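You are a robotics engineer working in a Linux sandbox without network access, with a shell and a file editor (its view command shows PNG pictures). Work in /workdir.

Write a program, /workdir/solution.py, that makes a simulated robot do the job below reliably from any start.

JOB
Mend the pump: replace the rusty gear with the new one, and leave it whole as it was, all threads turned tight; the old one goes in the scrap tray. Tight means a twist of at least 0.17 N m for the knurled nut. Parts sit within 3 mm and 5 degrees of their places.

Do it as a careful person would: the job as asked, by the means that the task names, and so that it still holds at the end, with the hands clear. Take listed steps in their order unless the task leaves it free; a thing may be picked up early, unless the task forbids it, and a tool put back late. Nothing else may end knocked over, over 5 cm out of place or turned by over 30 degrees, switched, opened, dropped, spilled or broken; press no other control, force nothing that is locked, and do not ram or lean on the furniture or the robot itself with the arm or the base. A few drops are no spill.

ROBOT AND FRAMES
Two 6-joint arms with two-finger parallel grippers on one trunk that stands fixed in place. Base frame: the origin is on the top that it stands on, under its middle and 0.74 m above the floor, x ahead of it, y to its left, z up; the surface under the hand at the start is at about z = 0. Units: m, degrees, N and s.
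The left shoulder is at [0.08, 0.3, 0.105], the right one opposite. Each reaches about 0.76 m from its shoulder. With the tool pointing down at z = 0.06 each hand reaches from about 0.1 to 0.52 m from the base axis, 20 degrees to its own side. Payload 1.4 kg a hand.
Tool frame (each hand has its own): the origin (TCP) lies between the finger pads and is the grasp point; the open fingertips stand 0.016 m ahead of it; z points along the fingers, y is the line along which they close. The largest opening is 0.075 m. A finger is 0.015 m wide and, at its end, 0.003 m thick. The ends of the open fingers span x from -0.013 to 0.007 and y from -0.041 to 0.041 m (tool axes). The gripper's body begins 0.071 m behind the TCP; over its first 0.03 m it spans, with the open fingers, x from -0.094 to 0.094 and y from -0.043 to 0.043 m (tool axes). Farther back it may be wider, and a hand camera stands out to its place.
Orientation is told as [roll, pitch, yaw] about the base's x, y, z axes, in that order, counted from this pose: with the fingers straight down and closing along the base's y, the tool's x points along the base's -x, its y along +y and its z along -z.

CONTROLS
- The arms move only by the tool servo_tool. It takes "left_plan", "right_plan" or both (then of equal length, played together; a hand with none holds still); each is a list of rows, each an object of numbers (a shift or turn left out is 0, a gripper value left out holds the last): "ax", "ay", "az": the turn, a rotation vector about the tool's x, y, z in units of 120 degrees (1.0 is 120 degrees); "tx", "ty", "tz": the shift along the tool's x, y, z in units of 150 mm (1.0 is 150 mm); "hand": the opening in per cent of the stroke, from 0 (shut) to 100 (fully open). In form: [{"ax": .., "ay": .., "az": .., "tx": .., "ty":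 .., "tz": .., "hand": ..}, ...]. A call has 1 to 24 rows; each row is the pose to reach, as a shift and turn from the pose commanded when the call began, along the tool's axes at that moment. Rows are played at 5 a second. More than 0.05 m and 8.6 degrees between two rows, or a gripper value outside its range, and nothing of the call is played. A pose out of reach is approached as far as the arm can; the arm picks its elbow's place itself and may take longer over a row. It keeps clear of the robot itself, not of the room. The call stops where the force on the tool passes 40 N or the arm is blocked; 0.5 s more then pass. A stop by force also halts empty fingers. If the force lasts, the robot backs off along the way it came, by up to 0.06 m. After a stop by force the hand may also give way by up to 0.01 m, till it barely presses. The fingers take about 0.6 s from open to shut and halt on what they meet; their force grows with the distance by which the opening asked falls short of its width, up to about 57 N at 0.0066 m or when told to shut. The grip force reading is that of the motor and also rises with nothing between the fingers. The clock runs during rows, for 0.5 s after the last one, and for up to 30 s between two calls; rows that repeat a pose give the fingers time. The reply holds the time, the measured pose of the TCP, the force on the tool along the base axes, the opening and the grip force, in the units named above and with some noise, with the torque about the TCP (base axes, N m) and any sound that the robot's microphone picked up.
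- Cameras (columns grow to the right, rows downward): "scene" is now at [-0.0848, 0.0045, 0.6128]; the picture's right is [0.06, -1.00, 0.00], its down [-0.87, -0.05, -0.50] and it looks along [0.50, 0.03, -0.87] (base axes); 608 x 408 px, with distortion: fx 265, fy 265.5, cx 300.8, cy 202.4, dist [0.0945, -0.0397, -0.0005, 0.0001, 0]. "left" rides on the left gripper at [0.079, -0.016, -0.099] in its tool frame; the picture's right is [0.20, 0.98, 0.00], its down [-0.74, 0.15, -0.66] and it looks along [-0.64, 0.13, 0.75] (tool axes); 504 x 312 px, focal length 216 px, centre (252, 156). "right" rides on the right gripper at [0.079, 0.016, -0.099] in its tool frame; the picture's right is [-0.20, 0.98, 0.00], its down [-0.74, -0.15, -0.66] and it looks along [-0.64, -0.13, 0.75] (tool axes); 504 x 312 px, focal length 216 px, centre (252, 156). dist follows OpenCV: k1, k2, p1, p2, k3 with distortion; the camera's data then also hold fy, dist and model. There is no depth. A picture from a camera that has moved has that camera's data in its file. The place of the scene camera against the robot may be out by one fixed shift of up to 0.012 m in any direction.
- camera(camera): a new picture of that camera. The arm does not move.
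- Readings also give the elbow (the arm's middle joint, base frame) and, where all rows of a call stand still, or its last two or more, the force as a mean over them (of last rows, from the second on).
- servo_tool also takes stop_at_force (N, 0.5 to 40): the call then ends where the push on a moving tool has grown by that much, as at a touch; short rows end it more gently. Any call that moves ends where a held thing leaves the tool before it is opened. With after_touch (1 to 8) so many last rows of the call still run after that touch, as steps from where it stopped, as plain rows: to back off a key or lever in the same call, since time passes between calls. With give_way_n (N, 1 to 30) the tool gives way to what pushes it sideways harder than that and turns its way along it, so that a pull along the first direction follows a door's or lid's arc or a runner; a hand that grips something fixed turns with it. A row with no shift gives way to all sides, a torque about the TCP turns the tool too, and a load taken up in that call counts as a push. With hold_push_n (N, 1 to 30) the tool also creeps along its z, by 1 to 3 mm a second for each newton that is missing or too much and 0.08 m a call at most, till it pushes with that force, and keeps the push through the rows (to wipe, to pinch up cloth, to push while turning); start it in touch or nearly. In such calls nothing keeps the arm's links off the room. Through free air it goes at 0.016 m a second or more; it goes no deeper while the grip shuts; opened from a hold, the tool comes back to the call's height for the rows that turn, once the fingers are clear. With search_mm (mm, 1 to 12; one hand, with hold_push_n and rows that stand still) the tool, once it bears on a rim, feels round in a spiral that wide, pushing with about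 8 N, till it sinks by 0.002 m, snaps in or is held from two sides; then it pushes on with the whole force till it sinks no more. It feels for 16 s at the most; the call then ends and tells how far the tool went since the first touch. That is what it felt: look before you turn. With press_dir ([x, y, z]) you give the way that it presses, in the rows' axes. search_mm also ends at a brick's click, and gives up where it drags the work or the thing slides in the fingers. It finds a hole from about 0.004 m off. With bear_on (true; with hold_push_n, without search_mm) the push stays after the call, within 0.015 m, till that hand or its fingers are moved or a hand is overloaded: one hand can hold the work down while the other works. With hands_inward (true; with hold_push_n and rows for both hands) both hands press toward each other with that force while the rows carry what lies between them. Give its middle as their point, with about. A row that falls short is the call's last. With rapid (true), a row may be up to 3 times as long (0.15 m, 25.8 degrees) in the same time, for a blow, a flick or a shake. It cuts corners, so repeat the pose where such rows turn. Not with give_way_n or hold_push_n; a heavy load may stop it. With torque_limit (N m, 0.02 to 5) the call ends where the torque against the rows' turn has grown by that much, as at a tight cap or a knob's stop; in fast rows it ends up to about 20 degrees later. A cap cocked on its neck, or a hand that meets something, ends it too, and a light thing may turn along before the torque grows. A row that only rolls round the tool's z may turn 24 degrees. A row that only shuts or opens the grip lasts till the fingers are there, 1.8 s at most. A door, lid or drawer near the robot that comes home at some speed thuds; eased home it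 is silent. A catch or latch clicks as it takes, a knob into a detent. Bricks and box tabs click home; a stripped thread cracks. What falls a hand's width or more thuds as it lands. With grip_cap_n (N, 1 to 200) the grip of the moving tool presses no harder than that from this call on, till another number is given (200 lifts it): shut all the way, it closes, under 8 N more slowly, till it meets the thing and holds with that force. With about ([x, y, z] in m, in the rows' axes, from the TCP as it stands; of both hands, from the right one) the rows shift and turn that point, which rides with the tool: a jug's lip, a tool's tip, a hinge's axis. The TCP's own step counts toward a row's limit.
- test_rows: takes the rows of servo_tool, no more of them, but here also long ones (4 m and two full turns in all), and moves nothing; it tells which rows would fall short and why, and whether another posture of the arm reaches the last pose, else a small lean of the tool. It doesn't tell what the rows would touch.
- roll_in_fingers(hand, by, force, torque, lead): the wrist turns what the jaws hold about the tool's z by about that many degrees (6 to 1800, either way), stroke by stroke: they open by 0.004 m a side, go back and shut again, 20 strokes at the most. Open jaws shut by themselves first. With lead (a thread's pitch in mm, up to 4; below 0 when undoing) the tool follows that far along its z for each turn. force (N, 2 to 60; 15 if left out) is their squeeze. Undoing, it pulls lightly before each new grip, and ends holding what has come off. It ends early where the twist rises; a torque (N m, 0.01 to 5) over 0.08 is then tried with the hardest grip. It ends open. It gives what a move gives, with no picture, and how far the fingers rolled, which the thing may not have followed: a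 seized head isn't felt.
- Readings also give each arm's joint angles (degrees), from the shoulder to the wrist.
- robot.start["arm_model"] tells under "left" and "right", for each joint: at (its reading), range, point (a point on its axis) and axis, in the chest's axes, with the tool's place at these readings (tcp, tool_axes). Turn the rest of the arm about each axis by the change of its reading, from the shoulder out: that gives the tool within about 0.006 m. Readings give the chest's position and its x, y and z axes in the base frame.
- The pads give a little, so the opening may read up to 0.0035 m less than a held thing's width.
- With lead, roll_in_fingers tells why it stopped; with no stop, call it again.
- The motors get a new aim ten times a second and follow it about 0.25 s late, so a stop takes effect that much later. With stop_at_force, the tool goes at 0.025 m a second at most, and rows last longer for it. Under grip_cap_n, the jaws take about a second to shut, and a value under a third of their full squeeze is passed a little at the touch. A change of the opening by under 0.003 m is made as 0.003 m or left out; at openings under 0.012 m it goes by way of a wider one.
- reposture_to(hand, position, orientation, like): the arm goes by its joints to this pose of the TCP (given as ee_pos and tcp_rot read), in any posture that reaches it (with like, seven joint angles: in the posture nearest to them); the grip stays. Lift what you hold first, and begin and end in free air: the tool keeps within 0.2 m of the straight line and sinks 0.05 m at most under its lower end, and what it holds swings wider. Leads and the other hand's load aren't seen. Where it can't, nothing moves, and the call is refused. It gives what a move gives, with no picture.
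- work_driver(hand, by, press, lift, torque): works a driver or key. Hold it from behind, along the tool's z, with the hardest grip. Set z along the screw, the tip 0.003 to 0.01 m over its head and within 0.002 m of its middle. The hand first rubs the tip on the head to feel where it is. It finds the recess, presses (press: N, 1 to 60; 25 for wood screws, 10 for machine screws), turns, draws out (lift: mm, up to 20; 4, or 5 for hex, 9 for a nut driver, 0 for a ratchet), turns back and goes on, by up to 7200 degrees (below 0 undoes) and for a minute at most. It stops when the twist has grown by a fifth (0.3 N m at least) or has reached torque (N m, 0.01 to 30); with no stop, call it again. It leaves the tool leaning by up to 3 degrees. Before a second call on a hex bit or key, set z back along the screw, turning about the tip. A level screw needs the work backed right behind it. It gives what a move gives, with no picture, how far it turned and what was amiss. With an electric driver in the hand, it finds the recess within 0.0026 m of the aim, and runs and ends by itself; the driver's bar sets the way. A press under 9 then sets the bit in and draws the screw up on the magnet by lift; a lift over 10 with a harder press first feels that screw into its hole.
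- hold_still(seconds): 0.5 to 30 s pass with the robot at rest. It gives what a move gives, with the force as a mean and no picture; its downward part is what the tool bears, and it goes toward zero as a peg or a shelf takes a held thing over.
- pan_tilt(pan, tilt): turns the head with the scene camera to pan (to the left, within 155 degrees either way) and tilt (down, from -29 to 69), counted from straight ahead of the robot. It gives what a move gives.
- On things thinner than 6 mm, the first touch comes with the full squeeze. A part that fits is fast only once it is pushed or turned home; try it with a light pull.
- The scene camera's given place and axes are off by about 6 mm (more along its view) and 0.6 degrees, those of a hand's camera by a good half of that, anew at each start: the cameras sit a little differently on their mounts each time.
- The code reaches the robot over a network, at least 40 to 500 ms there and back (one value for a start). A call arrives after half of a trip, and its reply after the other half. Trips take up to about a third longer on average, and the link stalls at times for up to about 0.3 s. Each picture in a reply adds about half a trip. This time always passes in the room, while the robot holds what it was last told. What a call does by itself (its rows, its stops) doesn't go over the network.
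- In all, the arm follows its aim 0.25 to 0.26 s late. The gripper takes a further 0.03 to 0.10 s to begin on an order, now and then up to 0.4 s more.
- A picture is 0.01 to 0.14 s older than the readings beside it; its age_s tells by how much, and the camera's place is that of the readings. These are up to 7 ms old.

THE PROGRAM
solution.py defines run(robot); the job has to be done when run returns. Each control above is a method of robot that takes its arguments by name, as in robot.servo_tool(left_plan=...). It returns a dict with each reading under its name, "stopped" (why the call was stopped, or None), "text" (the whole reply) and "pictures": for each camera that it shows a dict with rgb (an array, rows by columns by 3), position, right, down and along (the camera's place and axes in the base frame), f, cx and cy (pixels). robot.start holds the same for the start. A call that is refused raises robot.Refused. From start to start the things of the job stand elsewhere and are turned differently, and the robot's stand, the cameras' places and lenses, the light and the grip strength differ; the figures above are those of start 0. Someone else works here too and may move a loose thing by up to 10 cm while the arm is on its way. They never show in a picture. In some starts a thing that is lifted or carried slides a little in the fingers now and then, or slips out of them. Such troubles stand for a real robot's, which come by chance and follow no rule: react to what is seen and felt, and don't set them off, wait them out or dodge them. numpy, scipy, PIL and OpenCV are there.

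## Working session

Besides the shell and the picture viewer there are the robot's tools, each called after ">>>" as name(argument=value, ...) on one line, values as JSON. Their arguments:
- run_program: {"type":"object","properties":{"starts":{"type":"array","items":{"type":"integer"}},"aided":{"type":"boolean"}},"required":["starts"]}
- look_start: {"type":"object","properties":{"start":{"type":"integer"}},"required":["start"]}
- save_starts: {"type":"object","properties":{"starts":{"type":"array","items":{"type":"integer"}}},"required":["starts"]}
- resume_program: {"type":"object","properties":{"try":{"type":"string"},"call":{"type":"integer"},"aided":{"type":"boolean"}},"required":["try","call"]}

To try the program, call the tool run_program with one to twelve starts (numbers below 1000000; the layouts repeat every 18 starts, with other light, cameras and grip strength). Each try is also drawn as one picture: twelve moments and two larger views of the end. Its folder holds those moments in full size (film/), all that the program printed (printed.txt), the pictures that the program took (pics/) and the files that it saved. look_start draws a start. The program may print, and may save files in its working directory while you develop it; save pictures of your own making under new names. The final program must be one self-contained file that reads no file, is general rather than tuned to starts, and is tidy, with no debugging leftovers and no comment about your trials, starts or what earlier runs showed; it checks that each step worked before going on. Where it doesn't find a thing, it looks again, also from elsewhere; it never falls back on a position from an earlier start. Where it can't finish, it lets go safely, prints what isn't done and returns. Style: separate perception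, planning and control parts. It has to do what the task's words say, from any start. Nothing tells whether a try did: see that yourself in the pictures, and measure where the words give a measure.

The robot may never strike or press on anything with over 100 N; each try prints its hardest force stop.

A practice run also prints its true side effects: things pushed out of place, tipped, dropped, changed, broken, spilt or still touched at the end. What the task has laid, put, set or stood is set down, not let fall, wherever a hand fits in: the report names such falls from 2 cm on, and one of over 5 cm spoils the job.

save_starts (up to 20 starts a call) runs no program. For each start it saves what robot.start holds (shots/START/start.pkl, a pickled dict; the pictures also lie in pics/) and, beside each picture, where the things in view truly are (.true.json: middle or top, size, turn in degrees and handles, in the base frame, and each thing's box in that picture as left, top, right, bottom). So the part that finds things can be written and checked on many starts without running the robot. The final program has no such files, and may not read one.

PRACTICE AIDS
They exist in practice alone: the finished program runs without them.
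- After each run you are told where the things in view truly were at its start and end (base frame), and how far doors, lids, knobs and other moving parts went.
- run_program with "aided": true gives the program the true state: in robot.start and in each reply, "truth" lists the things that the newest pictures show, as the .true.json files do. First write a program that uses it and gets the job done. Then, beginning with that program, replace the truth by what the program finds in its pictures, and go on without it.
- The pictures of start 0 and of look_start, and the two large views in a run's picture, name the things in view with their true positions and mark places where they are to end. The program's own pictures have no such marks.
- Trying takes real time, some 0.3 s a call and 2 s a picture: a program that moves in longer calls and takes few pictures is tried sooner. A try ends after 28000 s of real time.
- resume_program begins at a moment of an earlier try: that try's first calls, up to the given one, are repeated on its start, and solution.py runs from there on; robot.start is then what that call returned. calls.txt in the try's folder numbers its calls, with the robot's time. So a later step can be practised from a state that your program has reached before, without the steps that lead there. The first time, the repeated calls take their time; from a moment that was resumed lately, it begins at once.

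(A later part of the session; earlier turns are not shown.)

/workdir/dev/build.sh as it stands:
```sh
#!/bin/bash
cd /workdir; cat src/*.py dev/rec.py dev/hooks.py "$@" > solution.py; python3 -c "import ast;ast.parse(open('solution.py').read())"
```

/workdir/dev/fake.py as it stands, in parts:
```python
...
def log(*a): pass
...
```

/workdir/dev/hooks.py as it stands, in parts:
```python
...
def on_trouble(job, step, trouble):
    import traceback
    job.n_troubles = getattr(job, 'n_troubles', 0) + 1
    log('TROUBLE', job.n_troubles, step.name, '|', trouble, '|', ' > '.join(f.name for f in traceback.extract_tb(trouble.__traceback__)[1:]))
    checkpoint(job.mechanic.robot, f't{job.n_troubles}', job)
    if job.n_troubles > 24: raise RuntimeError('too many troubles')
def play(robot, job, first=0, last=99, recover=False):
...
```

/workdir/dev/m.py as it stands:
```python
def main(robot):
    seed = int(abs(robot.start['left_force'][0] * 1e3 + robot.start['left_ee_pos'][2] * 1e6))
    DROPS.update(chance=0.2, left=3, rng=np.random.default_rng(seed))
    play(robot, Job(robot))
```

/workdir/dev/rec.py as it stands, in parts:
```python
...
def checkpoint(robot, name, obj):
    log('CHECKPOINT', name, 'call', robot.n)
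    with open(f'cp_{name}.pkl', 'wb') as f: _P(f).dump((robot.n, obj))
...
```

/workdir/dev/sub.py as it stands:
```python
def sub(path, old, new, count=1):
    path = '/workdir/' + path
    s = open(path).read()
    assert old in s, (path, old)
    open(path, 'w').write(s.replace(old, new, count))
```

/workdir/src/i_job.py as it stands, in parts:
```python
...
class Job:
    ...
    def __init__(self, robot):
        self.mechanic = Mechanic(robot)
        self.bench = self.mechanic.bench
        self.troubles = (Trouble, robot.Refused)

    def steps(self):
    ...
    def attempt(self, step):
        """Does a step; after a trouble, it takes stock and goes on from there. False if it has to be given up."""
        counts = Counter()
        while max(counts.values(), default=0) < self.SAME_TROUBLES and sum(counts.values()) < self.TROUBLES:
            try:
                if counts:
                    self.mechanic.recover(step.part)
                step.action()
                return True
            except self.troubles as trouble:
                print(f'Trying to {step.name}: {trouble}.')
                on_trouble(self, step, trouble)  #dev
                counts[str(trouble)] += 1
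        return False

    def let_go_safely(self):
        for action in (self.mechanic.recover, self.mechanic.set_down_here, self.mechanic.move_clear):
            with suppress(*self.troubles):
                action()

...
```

```bash
cd /workdir && python3 - <<'E'
exec(open('/workdir/dev/sub.py').read())
sub('src/i_job.py', "        self.troubles = (Trouble, robot.Refused)\n", "")
sub('src/i_job.py', "            except self.troubles as trouble:", "            except Exception as trouble:        # whatever it is, the hand must not be left pressing or holding")
sub('src/i_job.py', "suppress(*self.troubles)", "suppress(Exception)")
sub('dev/hooks.py', "    checkpoint(job.mechanic.robot, f't{job.n_troubles}', job)\n", "    if not isinstance(trouble, Trouble): log('CRASH', ''.join(traceback.format_exception(trouble)))\n    checkpoint(job.mechanic.robot, f't{job.n_troubles}', job)\n")
E
cat dev/fake.py | head -40; dev/build.sh dev/m.py; OMP_NUM_THREADS=1 timeout 550 python3 dev/fake.py "range(0,18,3)" 2>&1 | tail -12
```

```text
"""Offline smoke test: an ideal arm, no pictures."""
exec(open('/workdir/dev/ld.py').read())
import time, json
def log(*a): pass
class Fake:
    class Refused(Exception): pass
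    def __init__(s,n):
        s.start=pickle.load(open(f'/workdir/shots/{n}/start.pkl','rb')); s.r=dict(s.start); s.C={k:Chain(s.start,k) for k in ('left','right')}
        s.q={k:np.array(s.start[k+'_joint angles'])[JOINTS]*DEG for k in s.C}; s.log=[]; s.n=0
    def test_rows(s,**kw): return {'text':''}
    def pan_tilt(s,**kw): pass
    def camera(s,**kw): return s.start
    def servo_tool(s,**kw):
        side='left' if 'left_plan' in kw else 'right'; C=s.C[side]; T0=C.forward(s.q[side]); r=dict(s.r)
        for w in kw[side+'_plan']:
            T=T0@pose(np.array([w['tx'],w['ty'],w['tz']])*.15,turn(np.array([w['ax'],w['ay'],w['az']])*120*DEG)); s.q[side]=C.inverse(T,s.q[side])
            if 'hand' in w: r[side+'_opening']=w['hand']*.00075
        a=np.zeros(7); a[JOINTS]=s.q[side]/DEG; r[side+'_joint angles']=a; r[side+'_ee_pos']=T[:3,3]; r[side+'_tcp_rot']=Rotation.from_matrix(T[:3,:3]@TOOL_DOWN).as_euler('xyz',degrees=True)
        r['stopped']=None; r['text']=''; s.r=r; return r
def setup(n):
    R=Fake(n); M=Mechanic(R); M.survey(); B=M.bench
    d={t['name']:t for t in json.load(open(f'/workdir/shots/{n}/pics/000_scene.true.json'))['things'] if 'centre' in t}
    B.new_gear.place=pose(d['new gear']['centre'][:2]+[0]); B.pump.place=B.pump_mean=pose(d['pump cover']['centre'][:2]+[0])
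    return M,B,M.planner,M.hand
def tr(M,T,o=None):
    P,H=M.planner,M.hand; t=time.time(); load=[(M.held.shape,M.hold)] if M.held else []
    p=P.route(T,load,o or H.opening); H.follow(p,{0:o} if o else None); return f'{len(p)}r/{time.time()-t:.1f}s'
if sys.argv[0].endswith('fake.py'):
  for n in eval(sys.argv[1]):
    M,B,P,H=setup(n); out=[n]; t0=time.time()
    out.append(tr(M,P.viewpoint(B.new_gear.place[:3,3])))
    for part in (B.sprocket,*B.nuts,B.cover,B.plate,B.old_gear):
        if part in B.nuts:
            w=[P.stroke(M.stud(part),z,z+.0015) for z in (0,.008)]; out.append([round((b-a)/DEG) for a,b in w]); g=pointing_down(apply(part.seat,part.pinch.tcp),w[-1][1])
        else: g=P.mounted_grip(part,part.pinch).tool
        if part is B.sprocket: P.mounted_grip(part,SPROCKET_HUB)
        if P.viewpoint(apply(B.pump.place@part.seat,part.middle),0,.055) is None: out.append('NOVIEW')
        tr(M,backed(B.pump.place@g,.027),part.pinch.snug); M.take(part,part.pinch,inv(g)@part.seat); part.mounted=False
        H.go(backed(B.pump.place@g,part.mouth-part.seat[2,3]+.004),ease=True)
        if part is B.old_gear:
0 15r/0.1s [224, 150, 0] 0 [180, 180] [236, 90, 0] 0 [180, 180] [176, 102, 0] 0 [324, 381, 17] 0 [404, 381, 17] 0 tray 12 27r/0.2s | new g p0 z37.5 l0 o27 -24 | wear  p0 z9.8 l0 o72 -90 | cover p0 z18.8 l0 o66 -90 | first p0 z28.0 l0 o40 60 | secon p0 z28.0 l0 o40 60 | sproc p0 z16.3 l0 o50 -90 3s
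3 14r/0.2s [224, 150, 0] 0 [180, 180] [236, 90, 0] 0 [180, 180] [176, 102, 0] 0 [340, 383, 17] 0 [420, 382, 17] 0 tray 12 27r/0.2s | new g p0 z37.5 l0 o27 -24 | wear  p0 z9.8 l0 o72 -90 | cover p0 z18.8 l0 o66 -90 | first p0 z28.0 l0 o40 60 | secon p0 z28.0 l0 o40 60 | sproc p0 z16.3 l0 o50 -90 3s
6 12r/0.0s [176, 126, 0] 0 [180, 180] [188, 66, 0] -45 [180, 180] [152, 30, 0] 0 [295, 388, 17] 0 [375, 388, 17] 0 tray 8 27r/0.3s | new g p0 z37.5 l0 o27 -24 | wear  p0 z9.8 l0 o72 -90 | cover p0 z18.8 l0 o66 -90 | first p0 z28.0 l0 o40 60 | secon p0 z28.0 l0 o40 60 | sproc p0 z16.3 l0 o50 -90 4s
9 17r/0.3s [224, 54, 0] 0 [180, 180] [236, -6, 0] 0 [180, 90] [236, 114, 0] 0 [345, 296, 17] 0 [425, 296, 17] 0 tray 28 26r/0.3s | new g p1 z20.8 l0 o50 NOSEAT | wear  p0 z9.8 l0 o72 -90 | cover p0 z18.8 l0 o66 -90 | first p0 z28.0 l0 o40 60 | secon p0 z28.0 l0 o40 60 | sproc p0 z16.3 l0 o50 -90 5s
12 12r/0.0s [224, 90, 0] 0 [180, 180] [236, -30, 0] 0 [180, 90] [164, 78, 0] -45 [334, 291, 17] 0 [414, 291, 17] 0 tray 8 26r/0.2s | new g p0 z37.5 l0 o27 -24 | wear  p0 z9.8 l0 o72 -90 | cover p0 z18.8 l0 o66 -90 | first p0 z28.0 l0 o40 60 | secon p0 z28.0 l0 o40 60 | sproc p0 z16.3 l0 o50 -90 3s
15 16r/0.2s [224, 102, 0] 0 [180, 180] [236, 42, 0] 0 [180, 180] [236, 162, 0] 0 [327, 337, 17] 0 [407, 337, 17] 0 tray 20 26r/0.2s | new g p0 z37.5 l0 o27 -24 | wear  p0 z9.8 l0 o72 -90 | cover p0 z18.8 l0 o66 -90 | first p0 z28.0 l0 o40 60 | secon p0 z28.0 l0 o40 60 | sproc p0 z16.3 l0 o50 -90 4s
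```

>>> run_program(starts=[32,33,34,35,36,37,38,39,40,41,42,43], aided=true)

```text
start 32: the program ran to its end; ended at 792 s after 424 calls; force stops 0; side effects: none; picture: runs/037_start32/film.png
truly, at the start (base frame, m): new gear middle [0.187, 0.044, 0.018], turned 98.0 degrees; brass wear plate middle [0.34, 0.15, 0.049], turned -90.0 degrees; pump cover middle [0.34, 0.15, 0.062], turned -90.0 degrees; knurled nut middle [0.34, 0.2, 0.073], turned -90.0 degrees; knurled nut middle [0.34, 0.1, 0.073], turned -90.0 degrees; drive sprocket middle [0.34, 0.165, 0.079], turned -90.0 degrees; scrap tray top [0.36, -0.16, 0.004], turned -90.0 degrees; ribbed rest middle [0.37, 0.385, 0.009], turned -90.0 degrees; scrap tray middle [0.36, -0.16, 0.015], turned -90.0 degrees; leaflet middle [0.624, 0.267, 0.133], turned -91.0 degrees
truly, at the end (base frame, m): long drive gear middle [0.34, 0.165, 0.056], turned -90.0 degrees; brass wear plate middle [0.34, 0.15, 0.049], turned -90.0 degrees; pump cover middle [0.34, 0.151, 0.062], turned -90.0 degrees; knurled nut middle [0.34, 0.2, 0.073], turned 154.0 degrees; knurled nut middle [0.34, 0.1, 0.073], turned 23.0 degrees; drive sprocket middle [0.34, 0.165, 0.079], turned -90.0 degrees; rusty gear middle [0.336, -0.145, 0.022], turned -2.0 degrees; scrap tray top [0.36, -0.16, 0.004], turned -90.0 degrees; ribbed rest middle [0.37, 0.385, 0.009], turned -90.0 degrees; leaflet middle [0.624, 0.267, 0.133], turned -91.0 degrees; scrap tray middle [0.36, -0.16, 0.015], turned -90.0 degrees
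DONE

start 33: the program ran to its end; ended at 1095 s after 602 calls; force stops 0; side effects: none; picture: runs/037_start33/film.png
truly, at the start (base frame, m): new gear middle [0.245, -0.048, 0.018], turned -146.0 degrees; brass wear plate middle [0.34, 0.1, 0.049], turned -90.0 degrees; pump cover middle [0.34, 0.1, 0.062], turned -90.0 degrees; knurled nut middle [0.34, 0.15, 0.073], turned -90.0 degrees; knurled nut middle [0.34, 0.05, 0.073], turned -90.0 degrees; drive sprocket middle [0.34, 0.115, 0.079], turned -90.0 degrees; scrap tray top [0.36, -0.21, 0.004], turned -90.0 degrees; ribbed rest middle [0.37, 0.335, 0.009], turned -90.0 degrees; scrap tray middle [0.36, -0.21, 0.015], turned -90.0 degrees; leaflet middle [0.625, 0.015, 0.133], turned -97.0 degrees
truly, at the end (base frame, m): long drive gear middle [0.34, 0.115, 0.056], turned -88.0 degrees; brass wear plate middle [0.34, 0.1, 0.049], turned -90.0 degrees; pump cover middle [0.34, 0.101, 0.062], turned -90.0 degrees; knurled nut middle [0.34, 0.15, 0.073], turned -26.0 degrees; knurled nut middle [0.34, 0.05, 0.073], turned 168.0 degrees; drive sprocket middle [0.34, 0.115, 0.079], turned -90.0 degrees; rusty gear middle [0.333, -0.2, 0.022], turned -3.0 degrees; scrap tray top [0.36, -0.21, 0.004], turned -90.0 degrees; ribbed rest middle [0.37, 0.335, 0.009], turned -90.0 degrees; scrap tray middle [0.36, -0.21, 0.015], turned -90.0 degrees; leaflet middle [0.625, 0.015, 0.133], turned -97.0 degrees
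Trying to take off the first nut: the first nut slipped from the fingers.
Trying to put on the cover: the cover slipped from the fingers.
Trying to screw on the first nut: the fingers missed the first nut.
DONE

start 34: the program ran to its end; ended at 997 s after 522 calls; force stops 0; side effects: none; picture: runs/037_start34/film.png
truly, at the start (base frame, m): new gear middle [0.203, 0.134, 0.018], turned 157.0 degrees; brass wear plate middle [0.34, 0.15, 0.049], turned -90.0 degrees; pump cover middle [0.34, 0.15, 0.062], turned -90.0 degrees; knurled nut middle [0.34, 0.2, 0.073], turned -90.0 degrees; knurled nut middle [0.34, 0.1, 0.073], turned -90.0 degrees; drive sprocket middle [0.34, 0.165, 0.079], turned -90.0 degrees; scrap tray top [0.36, -0.16, 0.004], turned -90.0 degrees; ribbed rest middle [0.37, 0.385, 0.009], turned -90.0 degrees; scrap tray middle [0.36, -0.16, 0.015], turned -90.0 degrees; leaflet middle [0.599, 0.116, 0.133], turned -90.0 degrees
truly, at the end (base frame, m): long drive gear middle [0.339, 0.165, 0.056], turned -90.0 degrees; brass wear plate middle [0.34, 0.15, 0.049], turned -90.0 degrees; pump cover middle [0.34, 0.15, 0.062], turned -90.0 degrees; knurled nut middle [0.34, 0.2, 0.073], turned -53.0 degrees; knurled nut middle [0.34, 0.1, 0.073], turned 21.0 degrees; drive sprocket middle [0.339, 0.165, 0.079], turned -90.0 degrees; rusty gear middle [0.333, -0.149, 0.022], turned -2.0 degrees; scrap tray top [0.36, -0.16, 0.004], turned -90.0 degrees; ribbed rest middle [0.37, 0.385, 0.009], turned -90.0 degrees; leaflet middle [0.599, 0.116, 0.133], turned -90.0 degrees; scrap tray middle [0.36, -0.16, 0.015], turned -90.0 degrees
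Trying to put on the cover: the cover slipped from the fingers.
Trying to screw on the first nut: the first nut slipped from the fingers.
Trying to screw on the first nut: the first nut slipped from the fingers.
DONE

start 35: the program ran to its end; ended at 895 s after 473 calls; force stops 0; side effects: none; picture: runs/037_start35/film.png
truly, at the start (base frame, m): new gear middle [0.288, -0.058, 0.018], turned -115.0 degrees; brass wear plate middle [0.34, 0.1, 0.049], turned -90.0 degrees; pump cover middle [0.34, 0.1, 0.062], turned -90.0 degrees; knurled nut middle [0.34, 0.15, 0.073], turned -90.0 degrees; knurled nut middle [0.34, 0.05, 0.073], turned -90.0 degrees; drive sprocket middle [0.34, 0.115, 0.079], turned -90.0 degrees; scrap tray top [0.36, -0.21, 0.004], turned -90.0 degrees; ribbed rest middle [0.37, 0.335, 0.009], turned -90.0 degrees; scrap tray middle [0.36, -0.21, 0.015], turned -90.0 degrees; leaflet middle [0.59, -0.012, 0.133], turned -86.0 degrees
truly, at the end (base frame, m): long drive gear middle [0.34, 0.115, 0.056], turned -89.0 degrees; brass wear plate middle [0.34, 0.101, 0.049], turned -90.0 degrees; pump cover middle [0.34, 0.1, 0.062], turned -90.0 degrees; knurled nut middle [0.34, 0.15, 0.073], turned -158.0 degrees; knurled nut middle [0.34, 0.05, 0.073], turned 60.0 degrees; drive sprocket middle [0.34, 0.115, 0.079], turned -90.0 degrees; rusty gear middle [0.332, -0.197, 0.022], turned -7.0 degrees; scrap tray top [0.36, -0.21, 0.004], turned -90.0 degrees; ribbed rest middle [0.371, 0.338, 0.009], turned -90.0 degrees; scrap tray middle [0.36, -0.21, 0.015], turned -90.0 degrees; leaflet middle [0.59, -0.012, 0.133], turned -86.0 degrees
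Trying to take off the cover: the cover slipped from the fingers.
Trying to put on the cover: the cover slipped from the fingers.
Trying to screw on the second nut: the second nut is not on its seat.
DONE

start 36: the program ran to its end; ended at 1065 s after 465 calls; force stops 0; side effects: none; picture: runs/037_start36/film.png
truly, at the start (base frame, m): new gear middle [0.226, -0.095, 0.018], turned 155.0 degrees; brass wear plate middle [0.34, 0.15, 0.049], turned -90.0 degrees; pump cover middle [0.34, 0.15, 0.062], turned -90.0 degrees; knurled nut middle [0.34, 0.2, 0.073], turned -90.0 degrees; knurled nut middle [0.34, 0.1, 0.073], turned -90.0 degrees; drive sprocket middle [0.34, 0.165, 0.079], turned -90.0 degrees; scrap tray top [0.36, -0.16, 0.004], turned -90.0 degrees; ribbed rest middle [0.37, 0.385, 0.009], turned -90.0 degrees; scrap tray middle [0.36, -0.16, 0.015], turned -90.0 degrees; leaflet middle [0.578, 0.244, 0.133], turned -85.0 degrees
truly, at the end (base frame, m): long drive gear middle [0.34, 0.165, 0.056], turned -90.0 degrees; brass wear plate middle [0.34, 0.151, 0.049], turned -90.0 degrees; pump cover middle [0.34, 0.15, 0.062], turned -90.0 degrees; knurled nut middle [0.34, 0.2, 0.073], turned 169.0 degrees; knurled nut middle [0.34, 0.1, 0.073], turned -168.0 degrees; drive sprocket middle [0.34, 0.165, 0.079], turned -90.0 degrees; rusty gear middle [0.336, -0.148, 0.022], turned -5.0 degrees; scrap tray top [0.36, -0.16, 0.004], turned -90.0 degrees; ribbed rest middle [0.37, 0.385, 0.009], turned -90.0 degrees; leaflet middle [0.578, 0.244, 0.133], turned -85.0 degrees; scrap tray middle [0.36, -0.16, 0.015], turned -90.0 degrees
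Trying to take off the second nut: the second nut slipped from the fingers.
Trying to put on the wear plate: the wear plate slipped from the fingers.
Trying to put on the cover: the cover slipped from the fingers.
DONE

start 37: the program ran to its end; ended at 944 s after 509 calls; force stops 0; side effects: none; picture: runs/037_start37/film.png
truly, at the start (base frame, m): new gear middle [0.427, 0.154, 0.018], turned 35.0 degrees; brass wear plate middle [0.34, 0.15, 0.049], turned -90.0 degrees; pump cover middle [0.34, 0.15, 0.062], turned -90.0 degrees; knurled nut middle [0.34, 0.2, 0.073], turned -90.0 degrees; knurled nut middle [0.34, 0.1, 0.073], turned -90.0 degrees; drive sprocket middle [0.34, 0.165, 0.079], turned -90.0 degrees; scrap tray top [0.244, -0.094, 0.004], turned -7.0 degrees; ribbed rest middle [0.37, 0.385, 0.009], turned -90.0 degrees; leaflet middle [0.628, 0.184, 0.133], turned -96.0 degrees; scrap tray middle [0.244, -0.094, 0.015], turned -7.0 degrees
truly, at the end (base frame, m): long drive gear middle [0.34, 0.165, 0.056], turned -91.0 degrees; brass wear plate middle [0.34, 0.15, 0.049], turned -90.0 degrees; pump cover middle [0.34, 0.15, 0.062], turned -90.0 degrees; knurled nut middle [0.34, 0.2, 0.073], turned -176.0 degrees; knurled nut middle [0.34, 0.1, 0.073], turned 14.0 degrees; drive sprocket middle [0.34, 0.165, 0.079], turned -35.0 degrees; rusty gear middle [0.233, -0.062, 0.022], turned -38.0 degrees; scrap tray top [0.244, -0.094, 0.004], turned -7.0 degrees; ribbed rest middle [0.37, 0.385, 0.009], turned -90.0 degrees; leaflet middle [0.628, 0.184, 0.133], turned -96.0 degrees; scrap tray middle [0.244, -0.094, 0.015], turned -7.0 degrees
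Trying to take off the sprocket: the sprocket slipped from the fingers.
Trying to put on the wear plate: the wear plate slipped from the fingers.
Trying to click on the sprocket: the sprocket does not click on.
Trying to click on the sprocket: the sprocket does not click on.
Trying to click on the sprocket: the sprocket does not click on.
Trying to click on the sprocket: the sprocket does not click on.
GIVE UP click on the sprocket

start 38: the program ran to its end; ended at 976 s after 480 calls; force stops 0; side effects: none; picture: runs/037_start38/film.png
truly, at the start (base frame, m): new gear middle [0.362, 0.007, 0.018], turned 58.0 degrees; brass wear plate middle [0.34, 0.15, 0.049], turned -90.0 degrees; pump cover middle [0.34, 0.15, 0.062], turned -90.0 degrees; knurled nut middle [0.34, 0.2, 0.073], turned -90.0 degrees; knurled nut middle [0.34, 0.1, 0.073], turned -90.0 degrees; drive sprocket middle [0.34, 0.165, 0.079], turned -90.0 degrees; scrap tray top [0.36, -0.16, 0.004], turned -90.0 degrees; ribbed rest middle [0.37, 0.385, 0.009], turned -90.0 degrees; scrap tray middle [0.36, -0.16, 0.015], turned -90.0 degrees; leaflet middle [0.632, 0.069, 0.133], turned -91.0 degrees
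truly, at the end (base frame, m): long drive gear middle [0.34, 0.166, 0.056], turned -91.0 degrees; brass wear plate middle [0.34, 0.151, 0.049], turned -90.0 degrees; pump cover middle [0.34, 0.151, 0.062], turned -90.0 degrees; knurled nut middle [0.34, 0.2, 0.073], turned 171.0 degrees; knurled nut middle [0.34, 0.1, 0.073], turned 22.0 degrees; drive sprocket middle [0.34, 0.166, 0.079], turned -90.0 degrees; rusty gear middle [0.321, -0.156, 0.021], turned 112.0 degrees; scrap tray top [0.36, -0.16, 0.004], turned -90.0 degrees; ribbed rest middle [0.37, 0.385, 0.009], turned -90.0 degrees; scrap tray middle [0.36, -0.16, 0.015], turned -90.0 degrees; leaflet middle [0.632, 0.069, 0.133], turned -91.0 degrees
Trying to scrap the rusty gear: the rusty gear slipped from the fingers.
Trying to put on the cover: the cover slipped from the fingers.
Trying to put on the cover: the cover slipped from the fingers.
DONE

start 39: the program ran to its end; ended at 968 s after 488 calls; force stops 0; side effects: none; picture: runs/037_start39/film.png
truly, at the start (base frame, m): new gear middle [0.25, 0.02, 0.018], turned -172.0 degrees; brass wear plate middle [0.34, 0.15, 0.049], turned -90.0 degrees; pump cover middle [0.34, 0.15, 0.062], turned -90.0 degrees; knurled nut middle [0.34, 0.2, 0.073], turned -90.0 degrees; knurled nut middle [0.34, 0.1, 0.073], turned -90.0 degrees; drive sprocket middle [0.34, 0.165, 0.079], turned -90.0 degrees; scrap tray top [0.36, -0.16, 0.004], turned -90.0 degrees; ribbed rest middle [0.37, 0.385, 0.009], turned -90.0 degrees; scrap tray middle [0.36, -0.16, 0.015], turned -90.0 degrees; leaflet middle [0.62, 0.153, 0.133], turned -86.0 degrees
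truly, at the end (base frame, m): long drive gear middle [0.34, 0.165, 0.056], turned -89.0 degrees; brass wear plate middle [0.34, 0.151, 0.049], turned -90.0 degrees; pump cover middle [0.34, 0.15, 0.062], turned -90.0 degrees; knurled nut middle [0.34, 0.2, 0.073], turned 165.0 degrees; knurled nut middle [0.34, 0.1, 0.073], turned 41.0 degrees; drive sprocket middle [0.34, 0.165, 0.079], turned -90.0 degrees; rusty gear middle [0.328, -0.143, 0.022], turned -4.0 degrees; scrap tray top [0.36, -0.16, 0.004], turned -90.0 degrees; ribbed rest middle [0.37, 0.385, 0.009], turned -90.0 degrees; leaflet middle [0.62, 0.153, 0.133], turned -86.0 degrees; scrap tray middle [0.36, -0.16, 0.015], turned -90.0 degrees
Trying to take off the wear plate: the wear plate slipped from the fingers.
Trying to put on the cover: the cover slipped from the fingers.
Trying to screw on the second nut: the second nut slipped from the fingers.
DONE

start 40: the program ran to its end; ended at 1140 s after 497 calls; force stops 0; side effects: none; picture: runs/037_start40/film.png
truly, at the start (base frame, m): new gear middle [0.414, 0.114, 0.018], turned 41.0 degrees; brass wear plate middle [0.29, 0.15, 0.049], turned -90.0 degrees; pump cover middle [0.29, 0.15, 0.062], turned -90.0 degrees; knurled nut middle [0.29, 0.2, 0.073], turned -90.0 degrees; knurled nut middle [0.29, 0.1, 0.073], turned -90.0 degrees; drive sprocket middle [0.29, 0.165, 0.079], turned -90.0 degrees; scrap tray top [0.178, -0.09, 0.004], turned -86.0 degrees; ribbed rest middle [0.32, 0.385, 0.009], turned -90.0 degrees; leaflet middle [0.574, 0.225, 0.133], turned -86.0 degrees; scrap tray middle [0.178, -0.09, 0.015], turned -86.0 degrees
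truly, at the end (base frame, m): long drive gear middle [0.29, 0.165, 0.056], turned -90.0 degrees; brass wear plate middle [0.29, 0.15, 0.049], turned -90.0 degrees; pump cover middle [0.29, 0.15, 0.062], turned -91.0 degrees; knurled nut middle [0.29, 0.2, 0.073], turned 119.0 degrees; knurled nut middle [0.29, 0.1, 0.073], turned 73.0 degrees; drive sprocket middle [0.29, 0.165, 0.079], turned -120.0 degrees; rusty gear middle [0.15, -0.075, 0.022], turned -54.0 degrees; scrap tray top [0.178, -0.09, 0.004], turned -86.0 degrees; ribbed rest middle [0.322, 0.385, 0.009], turned -90.0 degrees; leaflet middle [0.574, 0.225, 0.133], turned -86.0 degrees; scrap tray middle [0.178, -0.09, 0.015], turned -86.0 degrees
Trying to take off the sprocket: the sprocket slipped from the fingers.
Trying to take off the second nut: the second nut slipped from the fingers.
DONE

start 41: the program ran to its end; ended at 1241 s after 668 calls; force stops 0; side effects: none; picture: runs/037_start41/film.png
truly, at the start (base frame, m): new gear middle [0.239, 0.238, 0.018], turned -14.0 degrees; brass wear plate middle [0.34, 0.15, 0.049], turned -90.0 degrees; pump cover middle [0.34, 0.15, 0.062], turned -90.0 degrees; knurled nut middle [0.34, 0.2, 0.073], turned -90.0 degrees; knurled nut middle [0.34, 0.1, 0.073], turned -90.0 degrees; drive sprocket middle [0.34, 0.165, 0.079], turned -90.0 degrees; scrap tray top [0.36, -0.16, 0.004], turned -90.0 degrees; ribbed rest middle [0.37, 0.385, 0.009], turned -90.0 degrees; scrap tray middle [0.36, -0.16, 0.015], turned -90.0 degrees; leaflet middle [0.616, 0.18, 0.133], turned -94.0 degrees
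truly, at the end (base frame, m): long drive gear middle [0.34, 0.165, 0.056], turned -116.0 degrees; brass wear plate middle [0.34, 0.15, 0.049], turned -90.0 degrees; pump cover middle [0.34, 0.15, 0.062], turned -90.0 degrees; knurled nut middle [0.34, 0.2, 0.073], turned -142.0 degrees; knurled nut middle [0.34, 0.1, 0.073], turned -85.0 degrees; drive sprocket middle [0.34, 0.165, 0.079], turned -90.0 degrees; rusty gear middle [0.334, -0.143, 0.022], turned 49.0 degrees; scrap tray top [0.36, -0.16, 0.004], turned -90.0 degrees; ribbed rest middle [0.37, 0.385, 0.009], turned -90.0 degrees; leaflet middle [0.616, 0.18, 0.133], turned -94.0 degrees; scrap tray middle [0.36, -0.16, 0.015], turned -90.0 degrees
Trying to take off the second nut: the second nut slipped from the fingers.
Trying to scrap the rusty gear: the rusty gear slipped from the fingers.
Trying to put in the new gear: the new gear does not go in.
Trying to put in the new gear: the new gear slipped from the fingers.
Trying to put in the new gear: the new gear slipped from the fingers.
DONE

start 42: the program ran to its end; ended at 1226 s after 612 calls; force stops 0; side effects: none; picture: runs/037_start42/film.png
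truly, at the start (base frame, m): new gear middle [0.287, -0.022, 0.018], turned -128.0 degrees; brass wear plate middle [0.29, 0.15, 0.049], turned -90.0 degrees; pump cover middle [0.29, 0.15, 0.062], turned -90.0 degrees; knurled nut middle [0.29, 0.2, 0.073], turned -90.0 degrees; knurled nut middle [0.29, 0.1, 0.073], turned -90.0 degrees; drive sprocket middle [0.29, 0.165, 0.079], turned -90.0 degrees; scrap tray top [0.31, -0.16, 0.004], turned -90.0 degrees; ribbed rest middle [0.32, 0.385, 0.009], turned -90.0 degrees; leaflet middle [0.519, 0.154, 0.133], turned -90.0 degrees; scrap tray middle [0.31, -0.16, 0.015], turned -90.0 degrees
truly, at the end (base frame, m): long drive gear middle [0.29, 0.165, 0.056], turned -90.0 degrees; brass wear plate middle [0.291, 0.15, 0.049], turned -90.0 degrees; pump cover middle [0.291, 0.15, 0.062], turned -90.0 degrees; knurled nut middle [0.29, 0.2, 0.073], turned -180.0 degrees; knurled nut middle [0.29, 0.1, 0.073], turned 176.0 degrees; drive sprocket middle [0.405, 0.155, 0.006], turned 126.0 degrees; rusty gear middle [0.283, -0.144, 0.022], turned -11.0 degrees; scrap tray top [0.31, -0.16, 0.004], turned -90.0 degrees; ribbed rest middle [0.32, 0.385, 0.009], turned -90.0 degrees; leaflet middle [0.519, 0.154, 0.133], turned -90.0 degrees; scrap tray middle [0.31, -0.16, 0.015], turned -90.0 degrees
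Trying to take off the sprocket: the sprocket slipped from the fingers.
Trying to take off the first nut: there is no clear way for the hand.
Trying to click on the sprocket: there is no clear way for the hand.
Trying to click on the sprocket: there is no clear way for the hand.
Trying to click on the sprocket: there is no clear way for the hand.
Trying to click on the sprocket: there is no clear way for the hand.
GIVE UP click on the sprocket

start 43: the program ran to its end; ended at 865 s after 439 calls; force stops 0; side effects: none; picture: runs/037_start43/film.png
truly, at the start (base frame, m): new gear middle [0.38, 0.1, 0.018], turned 161.0 degrees; brass wear plate middle [0.29, 0.15, 0.049], turned -90.0 degrees; pump cover middle [0.29, 0.15, 0.062], turned -90.0 degrees; knurled nut middle [0.29, 0.2, 0.073], turned -90.0 degrees; knurled nut middle [0.29, 0.1, 0.073], turned -90.0 degrees; drive sprocket middle [0.29, 0.165, 0.079], turned -90.0 degrees; scrap tray top [0.31, -0.16, 0.004], turned -90.0 degrees; leaflet middle [0.527, 0.274, 0.133], turned -88.0 degrees; ribbed rest middle [0.32, 0.385, 0.009], turned -90.0 degrees; scrap tray middle [0.31, -0.16, 0.015], turned -90.0 degrees
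truly, at the end (base frame, m): long drive gear middle [0.29, 0.165, 0.056], turned -90.0 degrees; brass wear plate middle [0.29, 0.15, 0.049], turned -90.0 degrees; pump cover middle [0.29, 0.151, 0.062], turned -90.0 degrees; knurled nut middle [0.29, 0.2, 0.073], turned 142.0 degrees; knurled nut middle [0.29, 0.1, 0.073], turned 178.0 degrees; drive sprocket middle [0.29, 0.165, 0.079], turned -90.0 degrees; rusty gear middle [0.282, -0.143, 0.022], turned -10.0 degrees; scrap tray top [0.31, -0.16, 0.004], turned -90.0 degrees; leaflet middle [0.527, 0.274, 0.133], turned -88.0 degrees; ribbed rest middle [0.321, 0.385, 0.009], turned -90.0 degrees; scrap tray middle [0.31, -0.16, 0.015], turned -90.0 degrees
Trying to take off the cover: the cover slipped from the fingers.
Trying to put in the new gear: the new gear slipped from the fingers.
DONE
```

```bash
cd /workdir; grep -l CRASH runs/037_*/log.txt; sed -n '/===== 14/,$p' runs/037_start37/log.txt | cut -c1-230 | head -120
```

```text
409 ===== 14 click on the sprocket clock 788.5 cpu 65
409 grip sprocket pinch 0 lean 0.0 tool tilt 0.0 heading -36.43 o 49.5
410 travelled 16 rows [-0.98  2.51 -1.73  1.18  1.5  -0.22]
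411    spot sprocket fallen 0.49 [449.57  82.2   -2.94  -6.57   0.44] [-1.   -0.12  1.03 -0.38 -0.24 -0.13] T:(442,88,0 y24 t180)
413    spot sprocket fallen 0.52 [449.07  82.86  -1.48  -6.52   0.93] [-0.49  0.66  1.46 -0.4  -0.84  0.04] T:(442,88,0 y24 t180)
415    settled [-1.03  0.57  0.7   0.14  0.3   0.01] 1
416 at grip [-1.37  0.56 -2.42  0.19  0.39  0.21]
417 closed on sprocket 32.7 57.6
419    in hand sprocket 0.54 [-0.1   0.26 -0.41 -0.12 -1.13  0.05] 0.55 [ 0.41  0.15 -1.24 -0.08 -1.49  0.09]
419    held at [102.44 -61.23   8.15] 1.04 hold [ 1.27  0.26 18.29] T:(443,88,11 y24 t180)
420 travelled 22 rows [ 0.88  1.24  2.35  0.11 -0.19  0.11]
421    in hand sprocket 0.43 [-0.24  0.19 -0.24 -0.1  -1.22  0.36] 0.44 [-0.27  0.16 -0.5  -0.13 -2.65  0.33]
421    held at [-0.99 13.57 99.48] 0.29 hold [ 1.13  0.19 18.46] T:(339,164,102 y-30 t179)
421    pump 0.6 [ 0.7   0.09  0.08 -0.18 -0.05 -0.16]
423    in hand sprocket 0.49 [-0.27  0.2  -0.28 -0.09 -1.34  0.2 ] 0.5 [-0.15  0.17 -0.69 -0.09 -2.48  0.22]
423    held at [-0.21 14.17 90.61] 0.24 hold [ 1.09  0.2  18.42] T:(339,165,92 y-30 t179)
423    pump 0.61 [ 1.01  0.76  0.05 -0.08 -0.03 -0.05]
427    settled [ 0.41  1.52 -1.98  0.4   0.6   0.05] 3
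428    down 80.0 [-0.07 -0.67  4.09 -0.09 -0.13 -0.1 ] [ 0.4 -1.4  1.4] 
429    down 73.0 [ 0.07 -0.47 -1.79 -0.1  -0.16 -0.08] [-0.1 -1.9  3.4] 
430    in hand sprocket 0.46 [-0.3   0.3  -0.48 -0.11 -1.37  0.37] 0.48 [ 0.2   0.23 -1.34 -0.07 -2.3   0.47]
430    held at [ 0.18 14.5  72.4 ] 0.22 hold [ 1.07  0.31 18.23] T:(340,166,74 y-30 t179)
430    pump 0.61 [ 0.85  0.58 -0.14  0.02  0.03 -0.06]
431    push 8.0 [ 0.27 -0.21 -1.66 -0.26 -0.25  0.02] [ 0.3 -1.8  7.5] 
432    push 15.0 [ 0.23 -0.29 -1.67 -0.32 -0.82  0.01] [ 1.2 -1.9 11.5] 
433    push 22.0 [ 0.15 -0.05 -2.25 -0.68 -1.3   0.02] [ 1.8 -2.4 15.7] 
434    push 29.0 [ 0.05 -0.04 -2.37 -0.99 -1.76  0.01] [ 0.2 -3.1 17.7] 
435    push 36.0 [-0.03 -0.03 -2.55 -1.37 -2.31  0.01] [-0.6 -3.9 22.1] 
436    push 43.0 [-0.16  0.26 -3.26 -1.56 -2.79 -0.01] [-2.9 -2.9 25. ] 
437    push 50.0 [-1.41  1.16 -6.99 -1.46 -2.65 -0.03] [-1.5 -2.8 28.2] 
440    pull [-0.72  0.36  4.1  -0.03  0.04 -0.05] [-1.2  0.6 -3.2] 
441 TROUBLE 3 click on the sprocket | the sprocket does not click on | click_on
441 CHECKPOINT t3 call 441
445 travelled 8 rows [ 0.46  0.75  0.25  0.13 -0.37  0.02]
446    pump 0.61 [-1.37  0.48 -0.15 -0.08  0.26  0.09]
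446    rise sprocket -0.58 0.36 0.42 T:(340,165,73 y-30 t179)
447 travelled 8 rows [ 0.68  0.49 -0.68  0.02  0.41 -0.1 ]
448    pump 0.59 [ 0.86  0.21 -0.19 -0.18 -0.07 -0.17]
451    settled [-0.3  -0.56 -0.48  0.08  0.02 -0.26] 1
452 closed on sprocket 20.5 58.3
453    push 8.0 [-0.34  0.44 -0.25 -0.09 -0.21 -0.01] [ 3.2 -2.4  9.5] 
454    push 15.0 [-0.52  0.63 -0.38 -0.31 -0.6  -0.01] [ 1.9 -3.1 13.6] 
455    push 22.0 [-0.68  0.68 -0.62 -0.84 -1.36 -0.02] [ 2.5 -2.7 16.2] 
456    push 29.0 [-0.93  0.86 -0.85 -1.06 -1.81  0.29] [ 1.8 -2.1 19.5] 
457    push 36.0 [-0.89  1.15 -0.97 -1.16 -2.2   0.16] [-0.1 -2.  23.4] 
458    push 43.0 [-2.16  1.98 -2.45 -1.25 -2.36  0.17] [-1.3 -2.1 27. ] 
459    push 50.0 [-2.38  2.36 -5.54 -1.18 -2.42  0.12] [-1.2 -2.7 29.5] 
462    pull [ 0.1  -0.07  5.29 -0.01 -0.01  0.01] [-0.7  0.6 -2.4] 
463 TROUBLE 4 click on the sprocket | the sprocket does not click on | click_on
463 CHECKPOINT t4 call 463
467 travelled 8 rows [ 0.55  1.18  0.73  0.07 -0.28 -0.18]
468    pump 0.6 [-0.93  0.62 -0.26 -0.1   0.19  0.07]
468    rise sprocket -1.2 0.37 0.42 T:(339,166,73 y-32 t179)
469 travelled 8 rows [-0.45  0.57 -1.41  0.25  0.22  0.21]
470    pump 0.56 [ 0.35  0.32 -0.2  -0.24  0.08 -0.12]
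472    settled [ 0.18  0.11 -0.78  0.08  0.01  0.02] 0
473 closed on sprocket 20.5 58.2
474    push 8.0 [-0.28 -0.1  -0.27  0.06 -0.25 -0.11] [ 4.4 -2.   7.8] 
475    push 15.0 [-0.07  0.43 -0.35 -0.29 -0.9  -0.09] [ 3.2 -3.1 13.1] 
476    push 22.0 [-0.28  0.46 -0.68 -0.56 -1.26 -0.04] [ 1.7 -3.6 16.8] 
477    push 29.0 [-0.61  0.57 -0.88 -0.87 -1.72 -0.03] [ 1.  -2.4 18.7] 
478    push 36.0 [-0.99  0.8  -1.07 -1.2  -2.24 -0.02] [-1.9 -1.3 22.2] 
479    push 43.0 [-1.74  1.7  -2.31 -1.2  -2.61  0.02] [-1.6 -2.3 25.6] 
480    push 50.0 [-2.15  1.95 -5.85 -1.09 -2.4  -0.04] [-1.4 -2.2 27.8] 
483    pull [-0.03  0.27  4.98  0.09  0.09 -0.06] [ 0.3  0.  -3. ] 
484 TROUBLE 5 click on the sprocket | the sprocket does not click on | click_on
484 CHECKPOINT t5 call 484
488 travelled 8 rows [ 0.54  0.65  0.63  0.17 -0.3   0.12]
489    pump 0.6 [-1.17  0.45 -0.06 -0.09  0.2   0.06]
489    rise sprocket -1.34 0.38 0.4 T:(339,165,73 y-32 t178)
490 travelled 8 rows [ 0.05 -0.72 -0.58 -0.1   0.27  0.02]
491    pump 0.56 [ 0.73  0.41  0.01 -0.12 -0.01 -0.2 ]
493    settled [-0.12  0.2  -0.74  0.14  0.18 -0.11] 0
494 closed on sprocket 20.3 57.9
495    push 8.0 [ 0.26 -0.16 -0.18 -0.05 -0.05 -0.  ] [ 3.4 -2.   8.4] 
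496    push 15.0 [-0.   -0.07 -0.7  -0.29 -0.47  0.07] [ 3.2 -4.2 14.1] 
497    push 22.0 [-0.28  0.01 -0.87 -0.77 -1.17  0.07] [-0.2 -1.  15.2] 
498    push 29.0 [-0.74  0.38 -0.85 -1.16 -1.8   0.06] [-1.8 -0.8 18. ] 
499    push 36.0 [-0.83  0.79 -1.06 -1.31 -2.27  0.03] [ 0.2 -3.4 23.1] 
500    push 43.0 [-2.08  1.49 -2.55 -1.31 -2.31  0.05] [ 0.2 -3.1 25.6] 
501    push 50.0 [-2.17  2.   -5.55 -1.17 -2.38  0.01] [-0.3 -3.  28.3] 
504    pull [ 0.06  0.09  4.51  0.08  0.02 -0.04] [-0.2 -0.8 -2.8] 
505 TROUBLE 6 click on the sprocket | the sprocket does not click on | click_on
505 CHECKPOINT t6 call 505
505 GIVE UP click on the sprocket
509 travelled 9 rows [ 2.14  1.22 -0.79  0.06 -0.03 -0.03]
```

```bash
cd /workdir && for f in runs/0{25,26,27,28,29,30,32,37}_*/log.txt; do awk -v f=$f '/held at/ && /T:/ {last=$0} /push /{n++; p=$0; if ($0 ~ /snap/) s=1} /pull /{ if(n) {sub(/.*T:/,"T:",last); print f, last, "pushes", n, (s?"SNAP":"no"), "|", substr(p, index(p,"] [")+2, 22)}; n=0; s=0}' $f; done 2>/dev/null | cut -c1-150
```

```text
runs/025_start11/log.txt T:(340,165,89 y-90 t1) pushes 3 SNAP | [-2.2 -0.5 14.5] heard
runs/025_start14/log.txt T:(340,164,89 y-90 t1) pushes 4 SNAP | [ 1.  -4.1 19.5] heard
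runs/025_start15/log.txt T:(339,115,89 y-90 t1) pushes 5 SNAP | [-0.5 -2.  21.2] heard
runs/025_start2/log.txt T:(339,165,91 y-90 t1) pushes 4 SNAP | [ 0.4 -2.1 20.6] heard
runs/025_start8/log.txt T:(339,164,88 y-90 t1) pushes 3 SNAP | [-0.2 -3.3 17. ] heard
runs/025_start9/log.txt T:(339,64,88 y-90 t1) pushes 5 SNAP | [-2.7  1.3 15.7] heard
runs/026_start2/log.txt T:(340,164,88 y1 t2) pushes 4 SNAP | [ 2.3 -0.6 18.2] heard
runs/026_start2/log.txt T:(340,165,90 y45 t1) pushes 4 SNAP | [ 3.7 -3.7 20.5] heard
runs/026_start2/log.txt T:(341,165,91 y90 t1) pushes 4 SNAP | [ 3.7 -4.2 20.3] heard
runs/028_start0/log.txt T:(340,165,75 y-90 t1) pushes 5 SNAP | [-1.2 -1.7 23.1] heard
runs/028_start10/log.txt T:(340,165,75 y-90 t1) pushes 4 SNAP | [ 0.4 -1.8 20.9] heard
runs/028_start12/log.txt T:(340,65,75 y-90 t1) pushes 6 SNAP | [ 0.8 -2.5 23.7] heard
runs/028_start13/log.txt T:(341,165,75 y-90 t1) pushes 3 SNAP | [ 1.5 -4.3 17.7] heard
runs/028_start15/log.txt T:(340,114,75 y-90 t0) pushes 4 SNAP | [ 0.5 -2.4 19.7] heard
runs/028_start16/log.txt T:(340,165,75 y-90 t1) pushes 5 SNAP | [-0.1 -1.9 21.2] heard
runs/028_start19/log.txt T:(340,165,75 y-90 t1) pushes 3 SNAP | [ 1.4 -4.7 16.7] heard
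runs/028_start4/log.txt T:(289,165,75 y-91 t1) pushes 4 SNAP | [-0.6 -2.1 24. ] heard
runs/028_start5/log.txt T:(340,165,75 y-90 t1) pushes 4 SNAP | [ 0.5 -3.  19.7] heard
runs/028_start9/log.txt T:(339,66,75 y-90 t1) pushes 5 SNAP | [-0.6 -0.6 18.3] heard
runs/030_start25/log.txt T:(290,165,75 y-120 t1) pushes 4 SNAP | [-1.1 -2.1 21.9] heard
runs/030_start28/log.txt T:(340,165,75 y-90 t1) pushes 4 SNAP | [-0.1 -2.5 19.2] heard
runs/030_start29/log.txt T:(340,165,75 y-90 t1) pushes 5 SNAP | [-0.5 -3.6 23.3] heard
runs/030_start30/log.txt T:(340,65,75 y-90 t1) pushes 6 SNAP | [-3.7  1.4 20.4] heard
runs/030_start31/log.txt T:(340,165,75 y-90 t1) pushes 4 SNAP | [-0.3 -2.1 20.5] heard
runs/032_start60/log.txt T:(290,164,75 y-90 t0) pushes 3 SNAP | [-1.2 -2.5 18.5] heard
runs/037_start32/log.txt T:(340,165,75 y-90 t1) pushes 6 SNAP | [-1.5 -1.7 25.9] heard
runs/037_start33/log.txt T:(340,115,75 y-93 t0) pushes 3 SNAP | [ 0.8 -1.6 16.7] heard
runs/037_start34/log.txt T:(339,165,75 y-90 t1) pushes 4 SNAP | [ 2.6 -2.7 20.2] heard
runs/037_start35/log.txt T:(340,115,75 y-90 t0) pushes 4 SNAP | [ 1.  -2.  18.5] heard
runs/037_start36/log.txt T:(340,165,75 y-90 t1) pushes 4 SNAP | [-1.4 -0.8 19. ] heard
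runs/037_start37/log.txt T:(340,166,74 y-30 t179) pushes 7 no | [-1.5 -2.8 28.2] 
runs/037_start37/log.txt T:(340,166,74 y-30 t179) pushes 7 no | [-1.2 -2.7 29.5] 
runs/037_start37/log.txt T:(340,166,74 y-30 t179) pushes 7 no | [-1.4 -2.2 27.8] 
runs/037_start37/log.txt T:(340,166,74 y-30 t179) pushes 7 no | [-0.3 -3.  28.3] 
runs/037_start38/log.txt T:(340,165,75 y-90 t1) pushes 3 SNAP | [ 3.3 -3.5 16.5] heard
runs/037_start39/log.txt T:(340,165,75 y-90 t0) pushes 5 SNAP | [-3.2 -0.6 22.6] heard
runs/037_start40/log.txt T:(290,164,75 y-120 t0) pushes 3 SNAP | [-0.6 -2.  20.1] heard
runs/037_start41/log.txt T:(340,165,75 y-90 t1) pushes 3 SNAP | [ 1.5 -3.1 16.7] heard
runs/037_start43/log.txt T:(290,165,75 y-90 t1) pushes 5 SNAP | [-3.1 -1.  26. ] heard
```

```bash
cd /workdir && grep -h "spot sprocket fallen\|spot wear plate fallen" runs/0{28,29,30,32,37}_*/log.txt -H | sed 's/\[.*\]//' | awk '{print $1,$4,$5,$NF}' | sed 's/:[0-9]*//' | uniq | head -60
```

```text
runs/030_start25/log.txt fallen 0.53 t0)
runs/030_start25/log.txt fallen 0.5 t0)
runs/037_start36/log.txt plate fallen t0)
runs/037_start37/log.txt plate fallen t0)
runs/037_start37/log.txt fallen 0.49 t180)
runs/037_start37/log.txt fallen 0.52 t180)
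runs/037_start39/log.txt plate fallen t4)
```

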